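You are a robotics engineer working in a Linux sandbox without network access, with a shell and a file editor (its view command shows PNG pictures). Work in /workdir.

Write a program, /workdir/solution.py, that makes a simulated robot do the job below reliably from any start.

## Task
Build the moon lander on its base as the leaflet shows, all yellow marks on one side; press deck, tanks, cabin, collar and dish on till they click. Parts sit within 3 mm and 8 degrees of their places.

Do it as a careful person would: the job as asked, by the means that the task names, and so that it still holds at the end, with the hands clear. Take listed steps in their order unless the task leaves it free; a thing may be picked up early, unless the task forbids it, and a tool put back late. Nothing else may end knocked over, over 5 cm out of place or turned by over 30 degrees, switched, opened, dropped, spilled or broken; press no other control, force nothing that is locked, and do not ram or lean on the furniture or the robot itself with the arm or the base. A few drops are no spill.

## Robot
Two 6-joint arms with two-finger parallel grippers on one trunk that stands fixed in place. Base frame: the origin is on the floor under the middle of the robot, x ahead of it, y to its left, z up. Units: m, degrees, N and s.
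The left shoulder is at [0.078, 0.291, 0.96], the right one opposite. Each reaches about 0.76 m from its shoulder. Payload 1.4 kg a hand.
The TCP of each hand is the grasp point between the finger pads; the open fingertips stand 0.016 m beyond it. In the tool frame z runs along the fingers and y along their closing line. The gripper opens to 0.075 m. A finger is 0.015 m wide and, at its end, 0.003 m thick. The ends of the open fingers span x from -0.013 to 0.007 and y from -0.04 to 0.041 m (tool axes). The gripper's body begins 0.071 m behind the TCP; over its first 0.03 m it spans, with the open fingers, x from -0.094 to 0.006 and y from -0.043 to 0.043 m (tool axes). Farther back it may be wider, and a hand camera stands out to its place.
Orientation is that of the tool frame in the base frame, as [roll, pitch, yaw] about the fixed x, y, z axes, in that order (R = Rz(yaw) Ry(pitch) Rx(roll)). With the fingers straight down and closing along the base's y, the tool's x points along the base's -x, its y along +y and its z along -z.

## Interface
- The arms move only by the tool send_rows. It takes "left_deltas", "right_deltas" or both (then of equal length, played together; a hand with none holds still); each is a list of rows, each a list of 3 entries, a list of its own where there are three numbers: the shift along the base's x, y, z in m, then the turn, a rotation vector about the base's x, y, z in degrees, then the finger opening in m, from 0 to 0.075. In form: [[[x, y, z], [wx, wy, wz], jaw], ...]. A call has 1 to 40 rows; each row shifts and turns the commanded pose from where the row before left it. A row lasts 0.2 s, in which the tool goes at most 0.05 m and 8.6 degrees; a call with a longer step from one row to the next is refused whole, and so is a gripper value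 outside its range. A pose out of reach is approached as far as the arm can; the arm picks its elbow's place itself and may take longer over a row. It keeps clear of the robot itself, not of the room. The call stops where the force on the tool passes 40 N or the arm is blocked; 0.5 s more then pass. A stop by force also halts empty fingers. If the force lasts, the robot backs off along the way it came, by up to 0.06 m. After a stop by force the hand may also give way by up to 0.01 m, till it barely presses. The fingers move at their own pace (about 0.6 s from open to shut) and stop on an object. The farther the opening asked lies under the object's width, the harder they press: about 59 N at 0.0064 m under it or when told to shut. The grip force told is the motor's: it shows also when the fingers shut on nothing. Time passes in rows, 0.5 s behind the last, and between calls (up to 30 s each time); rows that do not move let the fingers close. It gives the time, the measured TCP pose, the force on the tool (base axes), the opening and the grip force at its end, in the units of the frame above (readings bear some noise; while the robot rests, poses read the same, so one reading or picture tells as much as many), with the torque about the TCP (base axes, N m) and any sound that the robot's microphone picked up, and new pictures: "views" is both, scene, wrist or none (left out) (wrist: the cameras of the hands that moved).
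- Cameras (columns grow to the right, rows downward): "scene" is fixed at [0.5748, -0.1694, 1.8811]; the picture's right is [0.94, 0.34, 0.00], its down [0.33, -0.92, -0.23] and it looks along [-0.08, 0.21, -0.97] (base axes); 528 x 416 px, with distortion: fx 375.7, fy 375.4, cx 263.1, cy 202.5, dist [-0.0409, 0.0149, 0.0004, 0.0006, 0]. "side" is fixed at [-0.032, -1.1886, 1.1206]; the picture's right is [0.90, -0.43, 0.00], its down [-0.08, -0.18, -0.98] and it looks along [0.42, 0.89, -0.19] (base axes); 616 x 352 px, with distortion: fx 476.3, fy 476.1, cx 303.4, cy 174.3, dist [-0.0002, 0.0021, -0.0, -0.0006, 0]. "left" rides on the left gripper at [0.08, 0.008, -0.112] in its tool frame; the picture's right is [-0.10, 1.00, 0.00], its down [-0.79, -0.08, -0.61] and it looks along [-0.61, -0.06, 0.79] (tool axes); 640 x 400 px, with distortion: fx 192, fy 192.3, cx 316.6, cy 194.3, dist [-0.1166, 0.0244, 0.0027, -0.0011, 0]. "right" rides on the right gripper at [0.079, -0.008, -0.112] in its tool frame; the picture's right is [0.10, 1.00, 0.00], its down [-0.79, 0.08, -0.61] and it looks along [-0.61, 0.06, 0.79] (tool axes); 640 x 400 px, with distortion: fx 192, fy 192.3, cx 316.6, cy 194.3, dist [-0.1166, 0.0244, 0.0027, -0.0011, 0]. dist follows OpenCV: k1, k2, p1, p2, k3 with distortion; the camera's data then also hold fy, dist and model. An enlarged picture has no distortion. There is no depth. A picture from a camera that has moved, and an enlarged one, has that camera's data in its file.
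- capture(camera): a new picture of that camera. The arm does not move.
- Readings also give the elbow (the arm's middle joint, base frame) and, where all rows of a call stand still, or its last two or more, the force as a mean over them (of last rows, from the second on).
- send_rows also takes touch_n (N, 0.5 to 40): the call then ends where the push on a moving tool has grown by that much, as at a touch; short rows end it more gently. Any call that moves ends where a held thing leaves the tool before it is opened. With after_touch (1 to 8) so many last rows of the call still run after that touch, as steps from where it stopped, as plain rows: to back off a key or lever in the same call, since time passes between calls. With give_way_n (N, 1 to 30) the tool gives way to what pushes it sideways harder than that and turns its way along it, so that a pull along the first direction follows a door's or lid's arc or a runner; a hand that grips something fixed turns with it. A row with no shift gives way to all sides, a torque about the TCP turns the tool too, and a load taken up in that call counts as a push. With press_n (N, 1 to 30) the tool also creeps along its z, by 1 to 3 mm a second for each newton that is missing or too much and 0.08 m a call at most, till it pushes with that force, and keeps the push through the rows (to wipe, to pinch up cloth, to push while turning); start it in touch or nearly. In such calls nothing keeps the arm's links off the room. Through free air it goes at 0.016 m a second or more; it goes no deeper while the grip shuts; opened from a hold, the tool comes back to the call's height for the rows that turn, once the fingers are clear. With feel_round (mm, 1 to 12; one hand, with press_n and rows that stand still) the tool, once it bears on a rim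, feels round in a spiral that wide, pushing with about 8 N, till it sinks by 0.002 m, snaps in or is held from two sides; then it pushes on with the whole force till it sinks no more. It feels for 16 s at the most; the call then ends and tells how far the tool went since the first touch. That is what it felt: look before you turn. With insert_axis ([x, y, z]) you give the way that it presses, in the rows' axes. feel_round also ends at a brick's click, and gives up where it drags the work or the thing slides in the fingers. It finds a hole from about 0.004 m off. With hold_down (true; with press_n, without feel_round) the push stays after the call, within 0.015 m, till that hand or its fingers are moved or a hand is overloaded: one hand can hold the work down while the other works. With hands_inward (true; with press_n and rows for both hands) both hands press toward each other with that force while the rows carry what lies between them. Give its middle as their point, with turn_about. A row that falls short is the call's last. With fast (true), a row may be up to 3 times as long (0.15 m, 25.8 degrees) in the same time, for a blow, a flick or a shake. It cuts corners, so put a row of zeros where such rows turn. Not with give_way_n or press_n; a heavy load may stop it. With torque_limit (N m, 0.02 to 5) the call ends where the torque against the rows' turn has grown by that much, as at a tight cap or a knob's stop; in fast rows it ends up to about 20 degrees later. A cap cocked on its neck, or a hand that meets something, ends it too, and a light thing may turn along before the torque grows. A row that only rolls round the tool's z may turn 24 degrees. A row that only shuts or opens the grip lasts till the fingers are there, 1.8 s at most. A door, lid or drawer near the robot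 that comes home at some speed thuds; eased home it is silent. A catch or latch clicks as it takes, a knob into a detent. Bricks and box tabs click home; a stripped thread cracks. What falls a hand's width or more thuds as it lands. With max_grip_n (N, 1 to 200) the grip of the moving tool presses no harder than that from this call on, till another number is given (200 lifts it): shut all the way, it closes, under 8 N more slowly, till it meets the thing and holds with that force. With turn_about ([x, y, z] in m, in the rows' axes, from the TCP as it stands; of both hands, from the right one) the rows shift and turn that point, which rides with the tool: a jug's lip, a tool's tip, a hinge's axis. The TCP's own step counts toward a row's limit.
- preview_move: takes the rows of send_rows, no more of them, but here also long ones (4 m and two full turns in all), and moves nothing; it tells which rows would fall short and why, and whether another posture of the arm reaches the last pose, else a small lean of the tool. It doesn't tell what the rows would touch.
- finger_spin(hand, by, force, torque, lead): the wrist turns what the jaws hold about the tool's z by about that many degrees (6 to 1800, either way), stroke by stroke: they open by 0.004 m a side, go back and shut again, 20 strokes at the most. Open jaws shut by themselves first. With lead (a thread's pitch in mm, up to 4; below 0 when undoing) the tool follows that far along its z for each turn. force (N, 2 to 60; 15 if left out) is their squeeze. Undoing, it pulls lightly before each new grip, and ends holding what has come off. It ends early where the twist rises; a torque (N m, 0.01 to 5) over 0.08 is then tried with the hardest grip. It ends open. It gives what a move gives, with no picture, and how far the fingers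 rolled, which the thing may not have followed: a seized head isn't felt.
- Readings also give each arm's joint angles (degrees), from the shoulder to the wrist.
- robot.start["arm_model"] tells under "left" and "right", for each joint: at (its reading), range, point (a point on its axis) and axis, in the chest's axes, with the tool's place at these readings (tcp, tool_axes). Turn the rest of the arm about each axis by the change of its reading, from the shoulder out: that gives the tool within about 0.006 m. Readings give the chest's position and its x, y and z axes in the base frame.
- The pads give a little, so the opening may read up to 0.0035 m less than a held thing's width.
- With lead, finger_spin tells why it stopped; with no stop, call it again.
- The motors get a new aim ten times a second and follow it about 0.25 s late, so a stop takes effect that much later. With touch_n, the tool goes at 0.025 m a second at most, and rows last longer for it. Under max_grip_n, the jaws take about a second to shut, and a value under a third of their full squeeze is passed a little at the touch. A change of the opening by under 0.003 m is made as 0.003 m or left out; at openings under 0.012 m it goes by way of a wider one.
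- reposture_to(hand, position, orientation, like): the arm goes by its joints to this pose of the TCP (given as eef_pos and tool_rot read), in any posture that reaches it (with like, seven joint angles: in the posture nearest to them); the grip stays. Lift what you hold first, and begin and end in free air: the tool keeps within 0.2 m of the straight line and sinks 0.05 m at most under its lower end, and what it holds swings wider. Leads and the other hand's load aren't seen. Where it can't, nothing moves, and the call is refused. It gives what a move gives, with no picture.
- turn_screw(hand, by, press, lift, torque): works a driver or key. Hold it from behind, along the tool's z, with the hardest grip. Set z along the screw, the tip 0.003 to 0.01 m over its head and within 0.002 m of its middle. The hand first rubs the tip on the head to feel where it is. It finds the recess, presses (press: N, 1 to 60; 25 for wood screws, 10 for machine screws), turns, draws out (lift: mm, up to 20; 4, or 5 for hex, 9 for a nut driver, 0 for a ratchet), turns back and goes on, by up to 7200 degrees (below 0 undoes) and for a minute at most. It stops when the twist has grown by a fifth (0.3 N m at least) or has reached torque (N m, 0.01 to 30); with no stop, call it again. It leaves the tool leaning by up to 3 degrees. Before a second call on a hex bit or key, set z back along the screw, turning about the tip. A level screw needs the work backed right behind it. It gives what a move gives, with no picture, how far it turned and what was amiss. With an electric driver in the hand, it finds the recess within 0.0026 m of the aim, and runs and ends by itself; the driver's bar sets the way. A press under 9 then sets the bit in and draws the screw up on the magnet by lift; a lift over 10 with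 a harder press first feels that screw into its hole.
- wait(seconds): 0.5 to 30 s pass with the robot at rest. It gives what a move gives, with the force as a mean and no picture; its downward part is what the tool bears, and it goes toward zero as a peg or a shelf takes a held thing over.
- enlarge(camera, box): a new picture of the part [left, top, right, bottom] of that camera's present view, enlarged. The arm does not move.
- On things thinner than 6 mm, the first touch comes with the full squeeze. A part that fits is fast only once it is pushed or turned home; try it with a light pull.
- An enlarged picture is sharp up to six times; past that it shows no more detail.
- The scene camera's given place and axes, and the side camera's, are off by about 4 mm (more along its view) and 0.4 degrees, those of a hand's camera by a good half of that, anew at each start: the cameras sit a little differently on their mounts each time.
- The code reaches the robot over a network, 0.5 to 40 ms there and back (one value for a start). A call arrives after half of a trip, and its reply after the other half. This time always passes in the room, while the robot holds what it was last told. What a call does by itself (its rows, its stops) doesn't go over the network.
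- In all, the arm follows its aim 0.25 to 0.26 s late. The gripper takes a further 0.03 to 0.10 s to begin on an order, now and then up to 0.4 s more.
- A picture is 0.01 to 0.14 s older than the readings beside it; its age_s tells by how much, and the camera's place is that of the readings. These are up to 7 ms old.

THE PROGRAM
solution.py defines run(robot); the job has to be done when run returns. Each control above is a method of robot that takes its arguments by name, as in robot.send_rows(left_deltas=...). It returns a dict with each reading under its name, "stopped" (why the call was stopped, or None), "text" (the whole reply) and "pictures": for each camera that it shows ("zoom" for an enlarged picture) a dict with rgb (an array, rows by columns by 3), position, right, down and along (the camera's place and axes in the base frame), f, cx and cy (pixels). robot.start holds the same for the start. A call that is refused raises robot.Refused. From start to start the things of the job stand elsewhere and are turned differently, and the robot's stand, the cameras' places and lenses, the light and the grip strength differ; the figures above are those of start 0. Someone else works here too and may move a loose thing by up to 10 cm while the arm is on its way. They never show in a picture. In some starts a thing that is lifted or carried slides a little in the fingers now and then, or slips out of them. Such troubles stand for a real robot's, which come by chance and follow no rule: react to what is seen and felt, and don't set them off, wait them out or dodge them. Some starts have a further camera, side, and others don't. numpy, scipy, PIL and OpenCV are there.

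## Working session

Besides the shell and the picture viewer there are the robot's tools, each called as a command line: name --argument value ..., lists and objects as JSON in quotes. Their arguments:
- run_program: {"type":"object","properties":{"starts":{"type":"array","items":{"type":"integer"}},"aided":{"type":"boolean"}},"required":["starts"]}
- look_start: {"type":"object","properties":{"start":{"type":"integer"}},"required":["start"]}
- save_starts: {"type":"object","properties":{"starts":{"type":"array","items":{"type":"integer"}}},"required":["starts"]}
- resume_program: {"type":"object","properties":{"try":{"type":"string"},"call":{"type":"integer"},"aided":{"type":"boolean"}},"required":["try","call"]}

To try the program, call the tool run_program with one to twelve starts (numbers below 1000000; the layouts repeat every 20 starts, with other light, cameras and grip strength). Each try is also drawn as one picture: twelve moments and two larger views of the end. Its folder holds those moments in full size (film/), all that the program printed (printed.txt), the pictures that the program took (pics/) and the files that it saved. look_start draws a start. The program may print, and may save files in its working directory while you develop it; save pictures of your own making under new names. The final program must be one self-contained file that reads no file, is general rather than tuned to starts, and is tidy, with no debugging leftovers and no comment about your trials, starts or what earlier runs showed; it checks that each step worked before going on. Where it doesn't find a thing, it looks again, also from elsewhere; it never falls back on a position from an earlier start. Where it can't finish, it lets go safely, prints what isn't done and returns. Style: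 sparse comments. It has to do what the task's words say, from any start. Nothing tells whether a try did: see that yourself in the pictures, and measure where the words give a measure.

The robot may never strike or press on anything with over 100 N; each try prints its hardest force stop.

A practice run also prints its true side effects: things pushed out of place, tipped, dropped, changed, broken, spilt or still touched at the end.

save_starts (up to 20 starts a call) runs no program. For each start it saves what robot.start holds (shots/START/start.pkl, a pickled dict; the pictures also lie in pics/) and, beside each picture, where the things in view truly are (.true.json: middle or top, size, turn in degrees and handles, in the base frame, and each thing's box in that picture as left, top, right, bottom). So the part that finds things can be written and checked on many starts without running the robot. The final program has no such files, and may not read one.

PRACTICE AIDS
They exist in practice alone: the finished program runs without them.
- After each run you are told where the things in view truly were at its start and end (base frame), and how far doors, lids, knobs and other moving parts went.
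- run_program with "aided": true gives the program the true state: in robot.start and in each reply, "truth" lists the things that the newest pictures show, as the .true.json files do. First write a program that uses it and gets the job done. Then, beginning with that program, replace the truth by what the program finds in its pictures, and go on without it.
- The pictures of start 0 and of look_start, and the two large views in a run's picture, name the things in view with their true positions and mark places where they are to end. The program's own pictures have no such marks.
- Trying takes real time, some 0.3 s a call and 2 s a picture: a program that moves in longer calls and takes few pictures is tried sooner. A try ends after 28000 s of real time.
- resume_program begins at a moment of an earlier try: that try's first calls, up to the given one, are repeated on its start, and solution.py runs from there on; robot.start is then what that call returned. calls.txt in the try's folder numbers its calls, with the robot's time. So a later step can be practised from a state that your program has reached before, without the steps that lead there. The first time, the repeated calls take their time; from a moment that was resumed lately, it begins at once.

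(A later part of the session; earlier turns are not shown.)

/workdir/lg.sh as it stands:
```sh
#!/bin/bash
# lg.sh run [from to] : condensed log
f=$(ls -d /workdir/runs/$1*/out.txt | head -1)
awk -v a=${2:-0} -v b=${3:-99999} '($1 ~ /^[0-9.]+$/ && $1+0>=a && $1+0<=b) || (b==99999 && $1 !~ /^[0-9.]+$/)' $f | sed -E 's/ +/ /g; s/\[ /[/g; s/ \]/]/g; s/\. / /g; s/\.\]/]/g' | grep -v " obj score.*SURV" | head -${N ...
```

```bash
cd /workdir && N=120 ./lg.sh 027_start118 10 230 | grep -v -E "follow|found|route" | cut -c1-220
```

```text
 39.3 fit#3 f-1+f1 cam score 0.61 n 142 strain 6.0 [5.6 1.3 -2.2] [0 0 0]
 39.3 fit#4 mat+base+rack cam score 0.41 n 1798 strain 8.2 [-3.7 -0.9 -4.7] [-4 -2.2 4.2]
 39.3 fit#5 mat+base+rack cam score 0.41 n 1798 strain 1.3 [-3.8 -0.9 -4.7] [-4 -2.2 4.2]
 53.2 fit#6 f-1+f1 cam score 0.61 n 146 strain 1.5 [2.9 0.8 -0.9] [0 0 0]
 53.2 fit#7 mat+base+rack cam score 0.56 n 1932 strain 1.5 [3.8 11.2 0.9] [-0.7 0.6 -0.3]
 53.2 == bell pick right 0.2 q [49 45 92 9 98 12] grip [-7 0 41] [0.6 0 -0.8] [0 1 0] call 29
 57.6 fit#8 mat+base+rack cam score 0.66 n 1119 strain 2.6 [0.3 -2.7 -1.4] [-0.7 0.2 0.4]
 57.6 fit#9 bell obj score 0.47 n 680 strain 0.4 [-0.6 0.1 0.4] [0 -0 1.8]
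 57.6 fit#10 bell obj score 0.47 n 674 strain 0.1 [-0.6 0.1 0.4] [0.1 -0 2.6]
 60.0 settle [-0.7 -0 2.3] [0.3 -0.3 0.3]
 61.6 fit#11 bell obj score 0.42 n 689 strain 2.7 [-1.7 1.1 -0.1] [0.1 0.2 1.8]
 61.6 fit#12 bell obj score 0.43 n 686 strain 0.6 [-1.7 1.1 -0.1] [0.1 0.2 2.8]
 61.6 settle [-0.1 3.4 -0.7] [0.4 -0.2 2.1]
 63.3 settle [1.7 2.5 1.5] [0.3 -0.1 0.3]
 64.9 settle [-1.5 -1.1 -0.6] [-0.2 0.3 0.3]
 66.4 closed on 28.3 of 30.2
 68.1 fit#13 bell obj score 0.42 n 644 strain 0.0 [-0.1 0 0.2] [0.1 0.1 0.2]
 68.1 fit#14 bell obj score 0.42 n 644 strain 0.0 [-0.1 0 0.2] [0.1 0.1 -0.4]
 68.1 fit#15 bell obj score 0.27 n 294 strain 3.0 [1.2 0.4 1.9] [2.9 -5 -1]
 68.1 fit#16 bell obj score 0.19 n 321 strain 8.2 [-2.4 3.6 -5.9] [-5.4 10.6 7.3]
 68.1 fit#17 bell obj score 0.17 n 341 strain 1.9 [-0 -1 0.8] [-1.8 1.7 -1.8]
 68.1 fit#18 bell obj score 0.17 n 314 strain 22.0 [0.5 5.9 14.8] [12.9 -15.8 7.5]
 68.1 fit#19 bell obj score 0.13 n 539 strain 22.2 [-9.2 -5.9 -12.2] [-11.8 16.5 1.6]
 68.1 fit#20 bell obj score 0.21 n 604 strain 38.1 [-12.3 -9.3 -11] [-7.3 13 1.1]
 68.1 fit#21 bell obj score 0.18 n 512 strain 9.1 [-5 -3.8 -5.8] [-8.5 11.6 0.8]
 68.1 fit#22 bell obj score 0.46 n 482 strain 25.6 [-11.1 -8.5 -2.1] [-15 18.6 2.1]
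 68.1 fit#23 bell obj score 0.46 n 484 strain 6.2 [-5.8 -4.3 -0.2] [-7.1 9.7 -2.1]
 68.1 fit#24 bell obj score 0.46 n 484 strain 0.1 [-0.1 0.1 0.2] [0.1 0.1 1.6]
 68.1 fit#25 bell obj score 0.46 n 479 strain 6.2 [5.4 4.4 -1] [7.6 -9.2 2.1]
 68.1 fit#26 bell obj score 0.34 n 463 strain 18.9 [11 8.7 -5.4] [11.6 -15.8 -1.2]
 68.1 fit#27 bell obj score 0.24 n 344 strain 2.0 [-1.7 -2.3 0.2] [-2.2 1.7 2.8]
 68.1 fit#28 bell obj score 0.24 n 347 strain 4.7 [2.5 0.3 -4.8] [3.8 -8.9 1.7]
 68.1 fit#29 bell obj score 0.24 n 335 strain 9.8 [2.8 6.8 -2.1] [2.3 -3 -5.4]
 68.1 fit#30 bell obj score 0.23 n 343 strain 13.8 [2.9 6.5 -7.8] [9.1 -11.2 -5]
 68.1 fit#31 bell obj score 0.18 n 206 strain 13.9 [-3.7 -2.8 9.8] [-9.1 5.9 -1.7]
 68.1 fit#32 bell obj score 0.28 n 168 strain 6.2 [-1.7 -4 3.3] [-1.2 5.2 3.2]
 68.1 fit#33 bell obj score 0.28 n 168 strain 5.9 [-2.9 -4.9 -3.6] [5.5 -3.1 2.7]
 68.1 == bell fit right 0.0 q [26 58 61 26 96 9] grip [-5 -0 41] [0.6 -0 -0.8] [0 1 -0] call 42
 74.2 fit#34 mat+base+rack cam score 0.61 n 1129 strain 2.0 [1 -2.3 -0.1] [0.1 -0.2 -0.5]
 74.2 vantage 5.0 97 [7 50 57 27 52 -33]
 82.3 fit#35 mat+base+rack cam score 0.57 n 655 strain 4.4 [-1.1 2.4 2] [0 0.8 -0.2]
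 82.3 fit#36 base+mat+base+rack cam score 0.65 n 1616 strain 0.6 [0.4 -0.7 0.1] [0.1 0.1 0.1]
 82.3 fit#37 base+mat+base+rack cam score 0.65 n 1187 strain 0.1 [-0 0 0.2] [0.1 -0 -0]
 82.3 fit#38 bell+bell obj score 0.48 n 619 strain 0.2 [0.3 0.1 -0.2] [-0.1 -0 -0.9]
 82.3 fit#39 bell+bell obj score 0.48 n 617 strain 0.1 [0.4 0.1 -0.2] [-0.1 -0 -1.7]
 82.3 STUDY [3.56 -6.03 75.79] [0.1 -0.3 -1.5] F [-0.4 -0.1 -0.4] grip [-5 -0.2 41.6]
 82.3 miss [1.34 -6.69] height 26.1 turned 0.3
 85.5 fit#40 base+mat+base+rack cam score 0.62 n 1632 strain 1.0 [-0.3 0.5 -0.9] [-0.1 0.2 -0.1]
 85.5 fit#41 base+mat+base+rack cam score 0.67 n 1182 strain 0.0 [-0.1 0.1 0.1] [0 0 0]
 85.5 fit#42 bell+bell obj score 0.29 n 707 strain 7.7 [1.6 0.6 1.1] [3.7 -1.2 0.3]
 85.5 fit#43 bell+bell obj score 0.30 n 708 strain 1.7 [0.8 -0 -2.2] [-2.4 3 4.2]
 85.5 HITCH measure_load < study < align < engage < drive_home < fit < advance < <lambda> < persist the bell is not seen in the hand
 95.3 fit#44 bell obj score 0.43 n 645 strain 0.0 [-0.1 -0 0] [0.1 -0 0.2]
 95.3 fit#45 bell obj score 0.43 n 645 strain 0.0 [-0.1 -0 0] [0.1 0 0.5]
 95.3 == bell fit right 0.7 q [22 59 57 29 76 -20] grip [-5 -0 42] [0.6 0 -0.8] [-0 1 -0] call 61
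 98.7 fit#46 mat+base+rack cam score 0.67 n 891 strain 0.3 [-0.4 0.8 0.2] [0 -0.2 0.1]
 98.7 vantage 5.3 105 [21 30 74 58 47 -65]
 105.4 fit#47 mat+base+rack cam score 0.55 n 455 strain 2.1 [-2.2 2 1.6] [0.4 0.1 -0.1]
 105.4 fit#48 base+mat+base+rack cam score 0.70 n 1273 strain 0.1 [0.2 -0 -0.1] [-0 0 0]
 105.4 fit#49 base+mat+base+rack cam score 0.67 n 1136 strain 1.9 [-0.9 -1.4 -0.3] [0.2 -0.2 -0.1]
 105.4 fit#50 bell+bell obj score 0.48 n 679 strain 0.1 [0.1 0.1 -0] [-0.2 -0.1 -0.3]
 105.4 fit#51 bell+bell obj score 0.48 n 680 strain 0.0 [0.1 0.1 -0] [-0.2 -0.1 -0.5]
 105.4 STUDY [2.69 0.09 76.74] [-0.7 -0.2 -0.3] F [1.9 1 0.9] grip [-5 -0.3 41.5]
 105.4 miss [-2.15 0.52] height 27.0 turned 0.7
 108.6 fit#52 base+mat+base+rack cam score 0.71 n 1265 strain 0.2 [0 0.5 0.3] [0 0 0]
 108.6 fit#53 base+mat+base+rack cam score 0.68 n 1091 strain 0.0 [-0.1 -0.1 0.1] [0 -0 -0]
 108.6 fit#54 bell+bell obj score 0.46 n 780 strain 0.1 [0 -0.1 0] [-0 -0.1 -0.7]
 108.6 fit#55 bell+bell obj score 0.46 n 767 strain 0.2 [0 -0.1 0] [-0 -0.1 -2.7]
 108.6 STUDY [-0.18 0.44 58.45] [-0.1 0.1 -0.6] F [-2.5 -0.9 -0.5] grip [-4.9 -0.3 41.5]
 108.6 miss [-1.51 -0.04] height 8.7 turned 0.1
 110.9 fit#56 base+mat+base+rack cam score 0.71 n 1263 strain 0.0 [0.1 -0 -0] [-0 0 -0]
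 110.9 fit#57 base+mat+base+rack cam score 0.68 n 1079 strain 0.0 [-0 -0.1 0] [0 -0 -0]
 110.9 fit#58 bell+bell obj score 0.47 n 772 strain 0.0 [-0 0 0] [0.1 0 0.3]
 110.9 fit#59 bell+bell obj score 0.47 n 776 strain 0.0 [-0 0 0] [0.1 0 -0]
 110.9 STUDY [1.38 -1.1 57.57] [-0.1 -0 -0.4] F [-3.1 -0.7 -1] grip [-4.9 -0.3 41.5]
 110.9 miss [0.86 0.04] height 7.9 turned 0.1
 114.3 fit#60 base+mat+base+rack cam score 0.70 n 1275 strain 0.0 [0 -0 -0.1] [-0 0 0]
 114.3 fit#61 base+mat+base+rack cam score 0.69 n 1003 strain 0.2 [-0.1 0.3 -0.3] [-0.1 0 0]
 114.3 fit#62 bell+bell obj score 0.44 n 904 strain 0.5 [-0 0.1 -0.1] [0.2 0.2 1.7]
 114.3 fit#63 bell+bell obj score 0.44 n 896 strain 0.3 [-0 0.1 -0.1] [0.2 0.2 3.2]
 114.3 STUDY [-2.73 0.76 37.01] [0.9 1.8 1.3] F [-3.5 -0.5 -1.8] grip [-5 -0.1 41.5]
 114.3 NOTE sunk 0 along -2.8 across -0.2 above -12.7 slide 0.37
 118.3 fit#64 base+mat+base+rack cam score 0.68 n 1263 strain 0.5 [0.8 -0.5 0.2] [0 0.1 -0]
 118.3 fit#65 base+mat+base+rack cam score 0.69 n 778 strain 0.3 [-0 0.4 0.4] [-0 0 0]
 118.3 fit#66 bell+bell obj score 0.39 n 976 strain 0.1 [0.1 0.1 -0] [0 -0.1 0.9]
 118.3 fit#67 bell+bell obj score 0.39 n 979 strain 0.0 [0.1 0.1 -0] [0.1 -0.1 -0.5]
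 118.3 STUDY [-0.19 -0.46 5.06] [0.4 0.2 1] F [0.8 0.1 1.2] grip [-5 -0 41.6]
 121.1 pushed 4 F [-3.2 -1.9 4.9]
 121.8 fit#68 base+mat+base+rack cam score 0.68 n 1257 strain 1.7 [0.4 0.3 1.6] [-0.1 -0.1 -0.1]
 121.8 fit#69 base+mat+base+rack cam score 0.69 n 776 strain 0.1 [0.1 0.1 0.3] [0 0 -0]
 121.8 fit#70 bell+bell obj score 0.37 n 984 strain 0.2 [-0 -0 0.1] [0.1 -0.1 -1.1]
 121.8 fit#71 bell+bell obj score 0.37 n 981 strain 0.2 [-0 -0 0.1] [0 -0 -2.8]
```

```bash
cd /workdir && cat src/e_arm.py
```

```text
# ---------------------------------------------------------------- arms; joint angles in degrees

LOW, HIGH = np.array([-148, -88, 20, -88, 2, -118.0]), np.array([173, 118, 175, 88, 178, 118.0])
STIFFNESS = np.radians([80, 80, 80, 10, 10, 10])
WRIST, FLANGE = np.array([0.044, 0, 0.1662]), turn(EY, 90)
PARK = np.array([-55, -25, 115, 75, 90, 0.0])
PACE = np.array([4.5, 2.8, 4, 7, 7, 8])
SLOP = spread(1.0, 0.25)


class Hitch(Exception):
    """A step did not go as planned."""


class Stop(Hitch):
    """An arm did not get to the end of its rows."""


class Controls:
    """Calls the robot's controls and counts the clicks that it hears."""

    def __init__(self, robot):
        self.robot, self.start, self.clicks = robot, robot.start, 0
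        self.calls = 0  #DEV

    def __call__(self, control, **arguments):
        self.calls += 1  #DEV
        try:
            reply = getattr(self.robot, control)(**arguments)
        except self.robot.Refused as refusal:
            log("NOTE refused", control, refusal)  #DEV
            raise Hitch(f"{control} was refused: {refusal}") from None
        self.clicks += bool(re.search(r"heard:.*(snap|click)", reply["text"]))
        log_reply(control, reply)  #DEV
        return reply


def shoulder(side):
    return np.array([0.06, -0.3 * side, 0.9601])


def chain(side, q):
    """The tool's pose, and each joint's axis with a point on it."""
    yaw, upper = turn(EZ, side * q[..., 0]), q[..., 1]
    fore = upper + q[..., 2] - 90
    links = [yaw] + [yaw @ turn(EY, a) for a in (upper, fore, fore + q[..., 3])]
    points = [np.broadcast_to(shoulder(side), yaw.shape[:-1])]
    for R, link in zip(links, ((0.02, 0, 0), (0, 0, 0.264), (0.245, 0, 0.06), (0.074, 0, 0))):
        points.append(points[-1] + R @ link)
    wrist = links[3] @ turn(EZ, -side * (q[..., 4] - 90))
    R = wrist @ turn(EX, side * q[..., 5]) @ FLANGE
    axes = [side * yaw @ EZ] + [yaw @ EY] * 3 + [-side * links[3] @ EZ, side * wrist @ EX]
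    return frame(R, points[-1] + R @ WRIST), np.stack(axes, -2), np.stack(points + points[-1:], -2)


def forearm(side, q):
    points = chain(side, q)[2]
    return np.linspace(points[..., 2, :], points[..., 3, :], 5, axis=-2)


def posture(side, T):
    """Joint angles for tool poses; not a number where they are out of reach."""
    R = T[..., :3, :3]
    wrist = T[..., :3, 3] - R @ WRIST - shoulder(side)
    yaw = np.degrees(np.arctan2(wrist[..., 1], wrist[..., 0]))
    M = turn(EZ, -yaw) @ R @ FLANGE.T
    pitch = np.arctan2(-M[..., 2, 0], M[..., 0, 0])
    x, z = norm(wrist[..., :2]) - 0.02 - 0.074 * np.cos(pitch), wrist[..., 2] + 0.074 * np.sin(pitch)
    cosine = (x * x + z * z + 0.264 ** 2 - 0.245 ** 2 - 0.06 ** 2) / (2 * np.hypot(x, z) * 0.264)
    upper = np.pi / 2 - np.arctan2(z, x) - np.arccos(np.where(abs(cosine) < 1, cosine, np.nan))
    fore = np.arctan2(0.06, 0.245) - np.arctan2(z - 0.264 * np.cos(upper), x - 0.264 * np.sin(upper))
    bend, roll = np.arcsin(M[..., 1, 0].clip(-1, 1)), np.arctan2(-M[..., 1, 2], M[..., 1, 1])
    q = np.degrees([upper, fore - upper + np.pi / 2, pitch - fore, np.pi / 2 - side * bend, side * roll])
    return np.moveaxis(np.concatenate([[side * yaw], q]), 0, -1)


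def leverage(side, q, point):
    """How a point on the tool shifts, and how the tool turns, with one degree of each joint."""
    _, axes, points = chain(side, q)
    return np.radians(np.swapaxes(np.concatenate([np.cross(axes, point[..., None, :] - points), axes], -1), -1, -2))


def windup(side, q, point, force):
    """How far the joints must be aimed past q for the tool to push with a force at a point."""
    return force @ np.degrees(leverage(side, q, point)[..., :3, :]) / STIFFNESS


def sliding(side, q, point):
    """Which way, and how readily, a point on the tool slides when it is lowered onto something: the wrist gives."""
    J = leverage(side, q, point)[:3, 3:]
    give = unit(J @ J[2])
    return give * give[2] * [1, 1, 0]


def weights(q):
    """The measure in which the arm's own weight bends each joint."""
    upper, fore, hand = np.radians([q[..., 1], q[..., 1] + q[..., 2] - 90, q[..., 1:4].sum(-1) - 90])
    wrist = np.sin(hand) * np.cos(np.radians(q[..., 4]))
    return np.stack([0 * upper, np.sin(upper) - 0.6, np.cos(fore) - 0.9, np.cos(hand), wrist, 0 * upper], -1)


class Arm:
    """One arm with its camera. It learns from pictures how its true pose differs from its readings."""

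    def __init__(self, robot, name):
        self.robot, self.name, self.side = robot, name, 1 if name == "right" else -1
        self.q, self.play, self.slack = None, np.zeros(6), np.array([0.08, 0, 0, 0, 0.03, 0])
        self.way = self.way_seen = np.zeros(6)
        self.read(robot.start)
        self.aim, self.jaw = self.q, WIDEST
        self.lens = View(robot.start["pictures"][name])
        self.mount = self.given_mount = inv(chain(self.side, self.q)[0]) @ self.lens.given
        # Joint zeros, sag, shift of the shoulder and turn of the tool.
        self.errors, self.trim = np.zeros(18), np.eye(4)
        self.doubt = np.diag(np.r_[[1, 1.5, 1.5, 2.5, 2, 2], [0, 1, 1, 1, 0.7, 0], [0.01] * 3, [0.005] * 3] ** 2)
        self.seen_at, self.moved = self.q, 1
        self.drag = np.outer([-1, 1], [0.42, 1.4, 1.0, 0.9, 0.6, 0.5])
        self.part = self.grip = None

    def read(self, reply):
        R = Rotation.from_euler("xyz", reply[self.name + "_tool_rot"], degrees=True).as_matrix()
        self.note(posture(self.side, frame(R, reply[self.name + "_eef_pos"])))
        self.width = reply[self.name + "_grip_width"]
        self.force = np.array(reply[self.name + "_contact_force"])  #DEV
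        self.readings = [float(value) for value in reply[self.name + "_joint angles"]]

    def note(self, q):
        """Takes in new joint angles; a link trails its motor by the play of the gear."""
        if np.isfinite(q).all():
            if self.q is not None:
                self.play = (self.play + q - self.q).clip(-self.slack, self.slack)
            self.q = q

    def bent(self, q):
        return self.errors[:6] + self.errors[6:12] * weights(q)

    def pose_at(self, q):
        T = chain(self.side, q + self.bent(q))[0]
        return self.trim @ shifted(T, self.errors[12:15]) @ frame(rot(self.errors[15:]))

    def joints_for(self, T):
        q = posture(self.side, shifted(inv(self.trim) @ T @ frame(rot(-self.errors[15:])), -self.errors[12:15]))
        return q - self.bent(q - self.errors[:6])

    def nearest(self, T):
        """The posture for a pose; at the end of its reach the tool leans a little to get there."""
        q, low, high = self.joints_for(T), LOW + [2, 2, 6, 2, 2, 2], HIGH - 2
        if ((low < q) & (q < high)).all():
            return q
        found = least_squares(lambda q: between(self.pose_at(q), T) / np.diag(spread(1, 1.5)),
                              np.where(np.isfinite(q), q, self.q).clip(low, high), bounds=(low, high))
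        if norm(found.fun) > 8:
            raise Hitch(f"the {self.name} arm cannot reach")
        return found.x

    @property
    def links(self):
        return self.q - self.play

    @property
    def pose(self):
        return self.pose_at(self.links)

    @property
    def load(self):
        """The pose of the part in the hand."""
        return self.pose @ inv(self.grip.T)

    def shapes(self):
        return hand_shapes(self.pose, self.width)

    def camera_change(self):
        """How the camera's pose changes with the errors."""
        T = self.pose
        camera = apply(T, self.mount[:3, 3])
        J = leverage(self.side, self.links + self.bent(self.q), camera - self.errors[12:15])
        tool = np.c_[np.cross(T[:3, :3].T, camera - T[:3, 3]), T[:3, :3].T].T
        return np.c_[J, J * weights(self.q), np.eye(6, 3), tool]

    def camera_spread(self):
        """How far off the camera may be; the errors drift as the posture changes."""
        self.moved, self.seen_at = min(abs(self.q - self.seen_at).max() / 30, 1), self.q
        self.doubt = self.doubt + self.moved * np.diag(np.r_[[0.2] * 6, [0] * 6, [0.0006] * 3, [0.001] * 3] ** 2)
        change = self.camera_change()
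        return np.linalg.cholesky(change @ self.doubt @ change.T + SLOP ** 2)

    def learn_play(self, camera):
        """The play of the first joint shows in a small move back."""
        if self.way[0] * self.way_seen[0] < 0 and self.moved < 0.12:
            sway = self.camera_change()[:3, 0]
            excess = self.way[0] * between(self.pose @ self.mount, camera)[:3] @ sway / (sway @ sway)
            self.slack[0] = np.clip(self.slack[0] - 0.35 * excess, 0, 0.3)
            self.play[0] = self.way[0] * self.slack[0]
            log("  play", round(excess, 2), round(self.slack[0], 2))  #DEV
        self.way_seen = self.way

    def learn(self, camera, cov):
        """Takes in where the camera truly is. What the errors do not explain is kept as a trim."""
        self.learn_play(camera)
        self.trim, start, change = np.eye(4), self.errors, self.camera_change()
        gain = self.doubt @ change.T @ np.linalg.inv(change @ self.doubt @ change.T + cov + SLOP ** 2)
        for _ in range(2):
            self.errors = start + gain @ (between(self.pose @ self.mount, camera) + change @ (self.errors - start))
        self.doubt = self.doubt - gain @ change @ self.doubt
        self.trim = camera @ inv(self.pose @ self.mount)

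    def picture(self, points=None, margin=0.01):
        """The whole view of the hand's camera, or a close view of some points."""
        self.lens.T = self.pose @ self.mount
        view = take_picture(self.robot, self.name, self.lens, points, margin)
        self.note(posture(self.side, view.given @ inv(self.given_mount)))
        view.T = self.pose @ self.mount
        view.riders = [(shape, inv(view.T) @ T, grow * MM) for (shape, T), grow in zip(self.shapes(), (0.8, 0.8, 4))]
        return view

    def aim_at(self, aim):
        """Sets the arm's aim outright: the sum of many rows drifts, and a stop loses it."""
        T, self.aim = chain(self.side, aim)[0], aim
        angles = Rotation.from_matrix(T[:3, :3]).as_euler("xyz", degrees=True)
        with contextlib.suppress(Hitch):
            self.read(self.robot("reposture_to", hand=self.name, position=T[:3, 3].tolist(),
                                 orientation=angles.tolist(), like=self.readings))

    def send(self, aims, jaw=None):
        """Plays one row for each aim, or more where a step is too long."""
        self.jaw = self.jaw if jaw is None else float(np.clip(jaw, 0, WIDEST))
        path = [self.aim]
        for aim in np.clip(aims, LOW - [0, 0, 4, 0, 0, 0] + 0.5, HIGH - 0.5):
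            for count in itertools.count(1):
                part = np.linspace(path[-1], aim, count + 1)
                T = chain(self.side, part)[0]
                step = between(T[:-1], T[1:])
                if norm(step[:, :3]).max() < 0.042 and np.degrees(norm(step[:, 3:]).max()) < 8.2:
                    path += list(part[1:])
                    break
        T = chain(self.side, np.array(path))[0]
        rows = [[step[:3].tolist(), np.degrees(step[3:]).tolist(), self.jaw] for step in between(T[:-1], T[1:])]
        for first in range(0, len(rows), 40):
            reply = self.robot("send_rows", **{self.name + "_deltas": rows[first:first + 40]})
            self.aim = path[min(first + 40, len(rows))]
            self.read(reply)
            if reply["stopped"] or "out of reach" in reply["text"]:
                self.aim_at(self.q)
                raise Stop(f"the {self.name} arm was stopped")

    def rest(self):
        """The aim at which no joint is drawn either way."""
        return self.q + self.drag.mean(0)

    def follow(self, path, jaw=None, hold=3):
        """Moves the links through postures, leading each motor by its friction and play, and lets up at the end."""
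        path = np.vstack([self.links, path])
        steps, way, ways = np.diff(path, axis=0), np.zeros(6), []
        for step in steps:
            way = np.where(abs(step) > 0.03, np.sign(step), way)
            ways.append(way)
        ways = np.array(ways)
        motors = path[1:] + np.where(ways, ways * self.slack, self.play)
        aims = motors + self.drag.mean(0) + ways * np.ptp(self.drag, axis=0) / 2
        before = self.q
        self.send([*aims, *[aims[-1]] * hold, motors[-1] + self.drag.mean(0)], jaw)
        if abs(self.q - motors[-1]).max() > 12:
            self.aim_at(self.q)
            raise Stop(f"the {self.name} arm was held back")
        travel = np.where(abs(steps).sum(0) > 1.5, 1, (self.q - before) * way)
        self.play = np.where(travel > 2 * self.slack, way * self.slack, self.play)
        self.way = np.where(travel > 0.15, way, np.where(travel > 0.04, self.way * (way == self.way), self.way))
        for j in np.flatnonzero(way * hold):
            lag, k = aims[-1, j] - self.q[j], int(way[j] > 0)
            if travel[j] < 0.08:
                self.drag[k, j] += way[j] * (0.08 if j == 0 else 0.2)
            elif abs(lag - self.drag[k, j]) < 1.5 and (j < 3 or travel[j] == 1):
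                self.drag[k, j] += (0.6 if j == 0 else 0.35) * (lag - self.drag[k, j])
        log_follow(self, before, way, aims[-1], motors[-1], len(aims), hold)  #DEV

    def straight(self, goal, step=0.01):
        """Postures along a straight line from the tool's pose to a goal."""
        T = self.pose
        twist = between(T, goal)
        count = int(max(norm(twist[:3]) / step, np.degrees(norm(twist[3:])) / 5)) + 1
        return np.array([self.nearest(nudged(T, twist * share)) for share in np.linspace(0, 1, count + 1)[1:]])

    def trimmed(self, goal, point, slack=0.9):
        """A posture that takes a point of the tool to where it lies at the goal. The wrist sticks and slips,
        so where it is nearly right it stays, and the big joints make up for it."""
        q = self.nearest(goal)
        q[3:] = np.where(abs(q - self.links) < slack, self.links, q)[3:]
        for _ in range(2):
            at = apply(self.pose_at(q), point)
            q[:3] += np.linalg.solve(leverage(self.side, q, at)[:3, :3], apply(goal, point) - at)
        return q

    def settle(self, goal, within, tries=6):
        """Corrects the hand till its pads are near their goal, less strictly each time; gives the miss that is left."""
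        for attempt in range(tries + 1):
            miss = between(self.pose @ frame(p=PAD), goal @ frame(p=PAD))
            log("  settle", np.round(miss[:3] / MM, 1), np.round(np.degrees(miss[3:]), 1))  #DEV
            near = norm(miss[:3]) < within + 0.0003 * attempt and np.degrees(norm(miss[3:])) < 2 + 0.2 * attempt
            if near or attempt == tries:
                return norm(miss[:3])
            q = self.trimmed(goal, PAD)
            self.follow([np.where(abs(q - self.links) < 0.07, self.links, q)])

    def set_jaw(self, opening):
        self.send([self.aim] * 2, opening)
```

```bash
cd /workdir && N=140 ./lg.sh 027_start118 122 230 | grep -v -E "follow|found|route" | cut -c1-200 | awk 'NR<200' | grep -v "mat+base" | tail -75
```

```text
 141.7 settle [-1.9 1.7 -4.8] [-0.4 0.4 0.1]
 143.3 settle [-1.5 -0.4 -4.1] [-0.4 0.3 -0.1]
 144.8 settle [1 -0.2 2.8] [-0.3 -0.5 -0.2]
 146.4 settle [0.5 -0.5 2.1] [-0.4 -0.4 -0.2]
 147.5 closed on 33.3 of 34.0
 149.2 fit#78 rover obj score 0.70 n 330 strain 0.2 [0.3 -0 0.3] [-0.4 -0.1 -0.3]
 149.2 == rover fit right 0.8 q [29 63 53 50 96 27] grip [0 -4 19] [-0 0.3 -1] [-1 -0 0] call 118
 153.1 vantage 4.0 58 [11 24 115 -13 65 -21]
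 159.1 fit#84 rover+rover obj score 0.71 n 428 strain 0.1 [0.2 0 -0.2] [0.2 -0 0.3]
 159.1 STUDY [-5.62 -3.4 30.52] [-0.2 0.2 1] F [-0.4 0.1 -0.1] grip [0 -4.6 18.7]
 159.1 miss [-10.37 1.8] height 25.1 turned 1.1
 162.2 play 0.13 0.04
 162.2 fit#87 rover+rover obj score 0.68 n 445 strain 0.0 [-0.1 0 0.2] [0.1 0 0.1]
 162.2 STUDY [0.95 3.98 10.62] [0.2 -0.1 -0.3] F [2.8 2.1 0.2] grip [0 -4.6 18.5]
 162.2 miss [2.4 -1.75] height 5.2 turned 0.3
 164.4 play -0.1 0.07
 164.4 fit#90 rover+rover obj score 0.67 n 446 strain 0.0 [0 0 -0.1] [0 -0.1 0]
 164.4 STUDY [0.93 4 10.61] [0.3 -0.1 -0.2] F [-0.9 0.3 -0.2] grip [0 -4.5 18.6]
 164.4 miss [2.42 -1.73] height 5.2 turned 0.4
 166.7 fit#93 rover+rover obj score 0.65 n 446 strain 0.0 [-0 0 0] [0.1 0 0.1]
 166.7 STUDY [1.87 2.14 8.72] [-0 -0.2 -0.1] F [-1.3 -2.1 -1.1] grip [0 -4.5 18.6]
 166.7 miss [1.14 -2.36] height 3.3 turned 0.2
 168.9 fit#96 rover+rover obj score 0.64 n 445 strain 0.0 [0 0 0] [-0.1 -0.1 -0]
 168.9 STUDY [1.88 2.15 8.75] [0 -0.2 -0.1] F [0.5 -0.7 -0.7] grip [0.1 -4.5 18.5]
 168.9 miss [1.14 -2.38] height 3.4 turned 0.3
 171.2 fit#99 rover+rover obj score 0.65 n 446 strain 0.0 [-0 -0 -0] [0 0 0]
 171.2 STUDY [-0.3 0.95 8.75] [0 -0.2 0.1] F [2.4 2.4 -0.7] grip [0 -4.5 18.5]
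 171.2 miss [-0.05 -0.2] height 3.4 turned 0.2
 173.9 fit#102 rover+rover obj score 0.66 n 446 strain 0.1 [-0.3 -0 0.1] [-0.3 0.3 -0.2]
 173.9 STUDY [0.32 -0.37 6.07] [-0.7 -0.6 -0] F [1.3 1.3 0.8] grip [0.1 -4.3 18.4]
 173.9 NOTE sunk 0 along -0.5 across 0.0 above 0.7 slide 0.12
 176.7 pushed 6 F [-1.2 -1.3 7.1]
 177.7 fit#105 rover+rover obj score 0.65 n 442 strain 0.0 [0.2 0 -0.1] [0.1 -0.2 0]
 177.7 STUDY [0.33 -0.6 0.33] [-0.7 -0.6 0] F [-3.3 -2.4 5] grip [0 -4.4 18.5]
 177.7 NOTE sunk 1 along -0.7 across -0.1 above -5.1 slide 0.12
 180.3 pushed 4 F [-2.4 -0.3 4.8]
 181.0 fit#108 rover+rover obj score 0.65 n 442 strain 0.0 [0 0 -0] [-0 0 -0]
 181.0 STUDY [0.05 -0.03 0.3] [-0.7 -0.6 0] F [-2.7 -1.5 3.4] grip [0.1 -4.5 18.5]
 186.0 fit#111 rover+rover obj score 0.21 n 669 strain 12.6 [2.4 0.3 0.7] [0.8 6.2 -4.6]
 186.0 CHECK rover 0.21 669 [3.5 7.8] [0.8 6.2 -4.6]
 186.0 NOTE straighten 4.6
 188.7 settle [0.1 -0.1 1.1] [-0.1 0.1 -0]
 190.4 settle [1.2 0.1 -0.6] [-0 -0.2 -0]
 191.9 settle [1.1 0.1 -0.5] [-0 -0.2 -0]
 193.1 closed on 33.9 of 34.0
 193.1 fit#114 rover+rover obj score 0.24 n 377 strain 11.1 [3.5 0.5 3.2] [1.5 -0.7 -2.3]
 193.1 fit#115 rover+rover obj score 0.28 n 345 strain 13.8 [3.9 2.4 10.7] [3.1 6.7 9.2]
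 193.1 HITCH measure_load < study < straighten < release < fit < advance < <lambda> < persist the rover is not seen in the hand
 201.4 fit#116 rover obj score 0.22 n 343 strain 14.2 [2.4 -1.1 3.9] [2.4 -0.5 -1.7]
 201.4 fit#117 rover obj score 0.22 n 341 strain 2.4 [2.3 -0.7 3.5] [4.5 1.1 -0]
 201.4 fit#118 rover obj score 0.32 n 330 strain 23.6 [-2.3 -0.5 -7.7] [-0.6 -7.1 -5.7]
 201.4 fit#119 rover obj score 0.21 n 332 strain 17.9 [4 -0.9 7] [4.1 -10.4 0.1]
 201.4 fit#120 rover obj score 0.15 n 315 strain 2.8 [1 -0.7 -1] [2.6 7 -1.7]
 201.4 fit#121 rover obj score 0.18 n 325 strain 7.1 [-2.4 1.5 3.6] [6.2 -3.8 2.8]
 201.4 fit#122 rover obj score 0.18 n 317 strain 5.6 [2.5 -0.2 1.3] [4.7 4.4 1.5]
 201.4 fit#123 rover obj score 0.23 n 337 strain 12.2 [0.1 1 3.2] [2.1 9.5 -2.8]
 201.4 fit#124 rover obj score 0.20 n 337 strain 10.8 [0.8 1.1 5] [9.1 -0.6 4.5]
 201.4 fit#125 rover obj score 0.16 n 329 strain 18.8 [0.2 0.1 1] [5.8 16.2 4.6]
 201.4 fit#126 rover obj score 0.25 n 346 strain 10.9 [-0.2 -1.2 4.2] [3 5.1 -1.1]
 201.4 fit#127 rover obj score 0.23 n 342 strain 9.6 [2.7 -1.1 3.5] [3.5 -1.1 -1.5]
 201.4 fit#128 rover obj score 0.62 n 303 strain 35.1 [4.8 -0.3 5.6] [0.1 16.3 -6.1]
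 201.4 fit#129 rover obj score 0.65 n 235 strain 25.8 [6.2 -0.2 4.7] [-0.3 9.9 -6.1]
 201.4 fit#130 rover obj score 0.59 n 302 strain 22.0 [6.5 -0.6 5.8] [-2 -2.7 -7.1]
 201.4 fit#131 rover obj score 0.56 n 289 strain 29.4 [8.7 0.5 4.5] [1.9 -14.9 -2.4]
 201.4 fit#132 rover obj score 0.49 n 192 strain 31.1 [9.7 -0.2 0.9] [-2 -16.9 -5.7]
 201.4 fit#133 rover obj score 0.33 n 281 strain 10.7 [6.3 0.7 -1.6] [0.8 -1.5 -4.1]
 201.4 fit#134 rover obj score 0.33 n 283 strain 11.1 [5.5 0.5 -2.9] [-0.5 -8.4 -5.3]
 201.4 fit#135 rover obj score 0.25 n 328 strain 4.3 [-0.5 0.8 -1.8] [0.3 6.3 -3.8]
 201.4 fit#136 rover obj score 0.24 n 326 strain 4.6 [-0.4 0.8 -4] [-0.7 -5.4 -5.2]
 201.4 HITCH next_move < advance < <lambda> < persist there is no way on with the rover
 207.8 fit#137 rover obj score 0.75 n 201 strain 2.0 [-0.8 0.2 -0.3] [0.5 5.5 -0.3]
 207.8 HITCH next_move < advance < <lambda> < persist there is no way on with the rover
 212.1 fit#138 rover obj score 0.62 n 297 strain 1.9 [0.1 -0.2 -1.6] [0.4 -2.1 0.9]
 212.1 HITCH next_move < advance < <lambda> < persist there is no way on with the rover
 216.4 fit#139 rover obj score 0.77 n 198 strain 0.5 [-0.6 -0.1 -0.2] [-0.2 2.5 -0.4]
```

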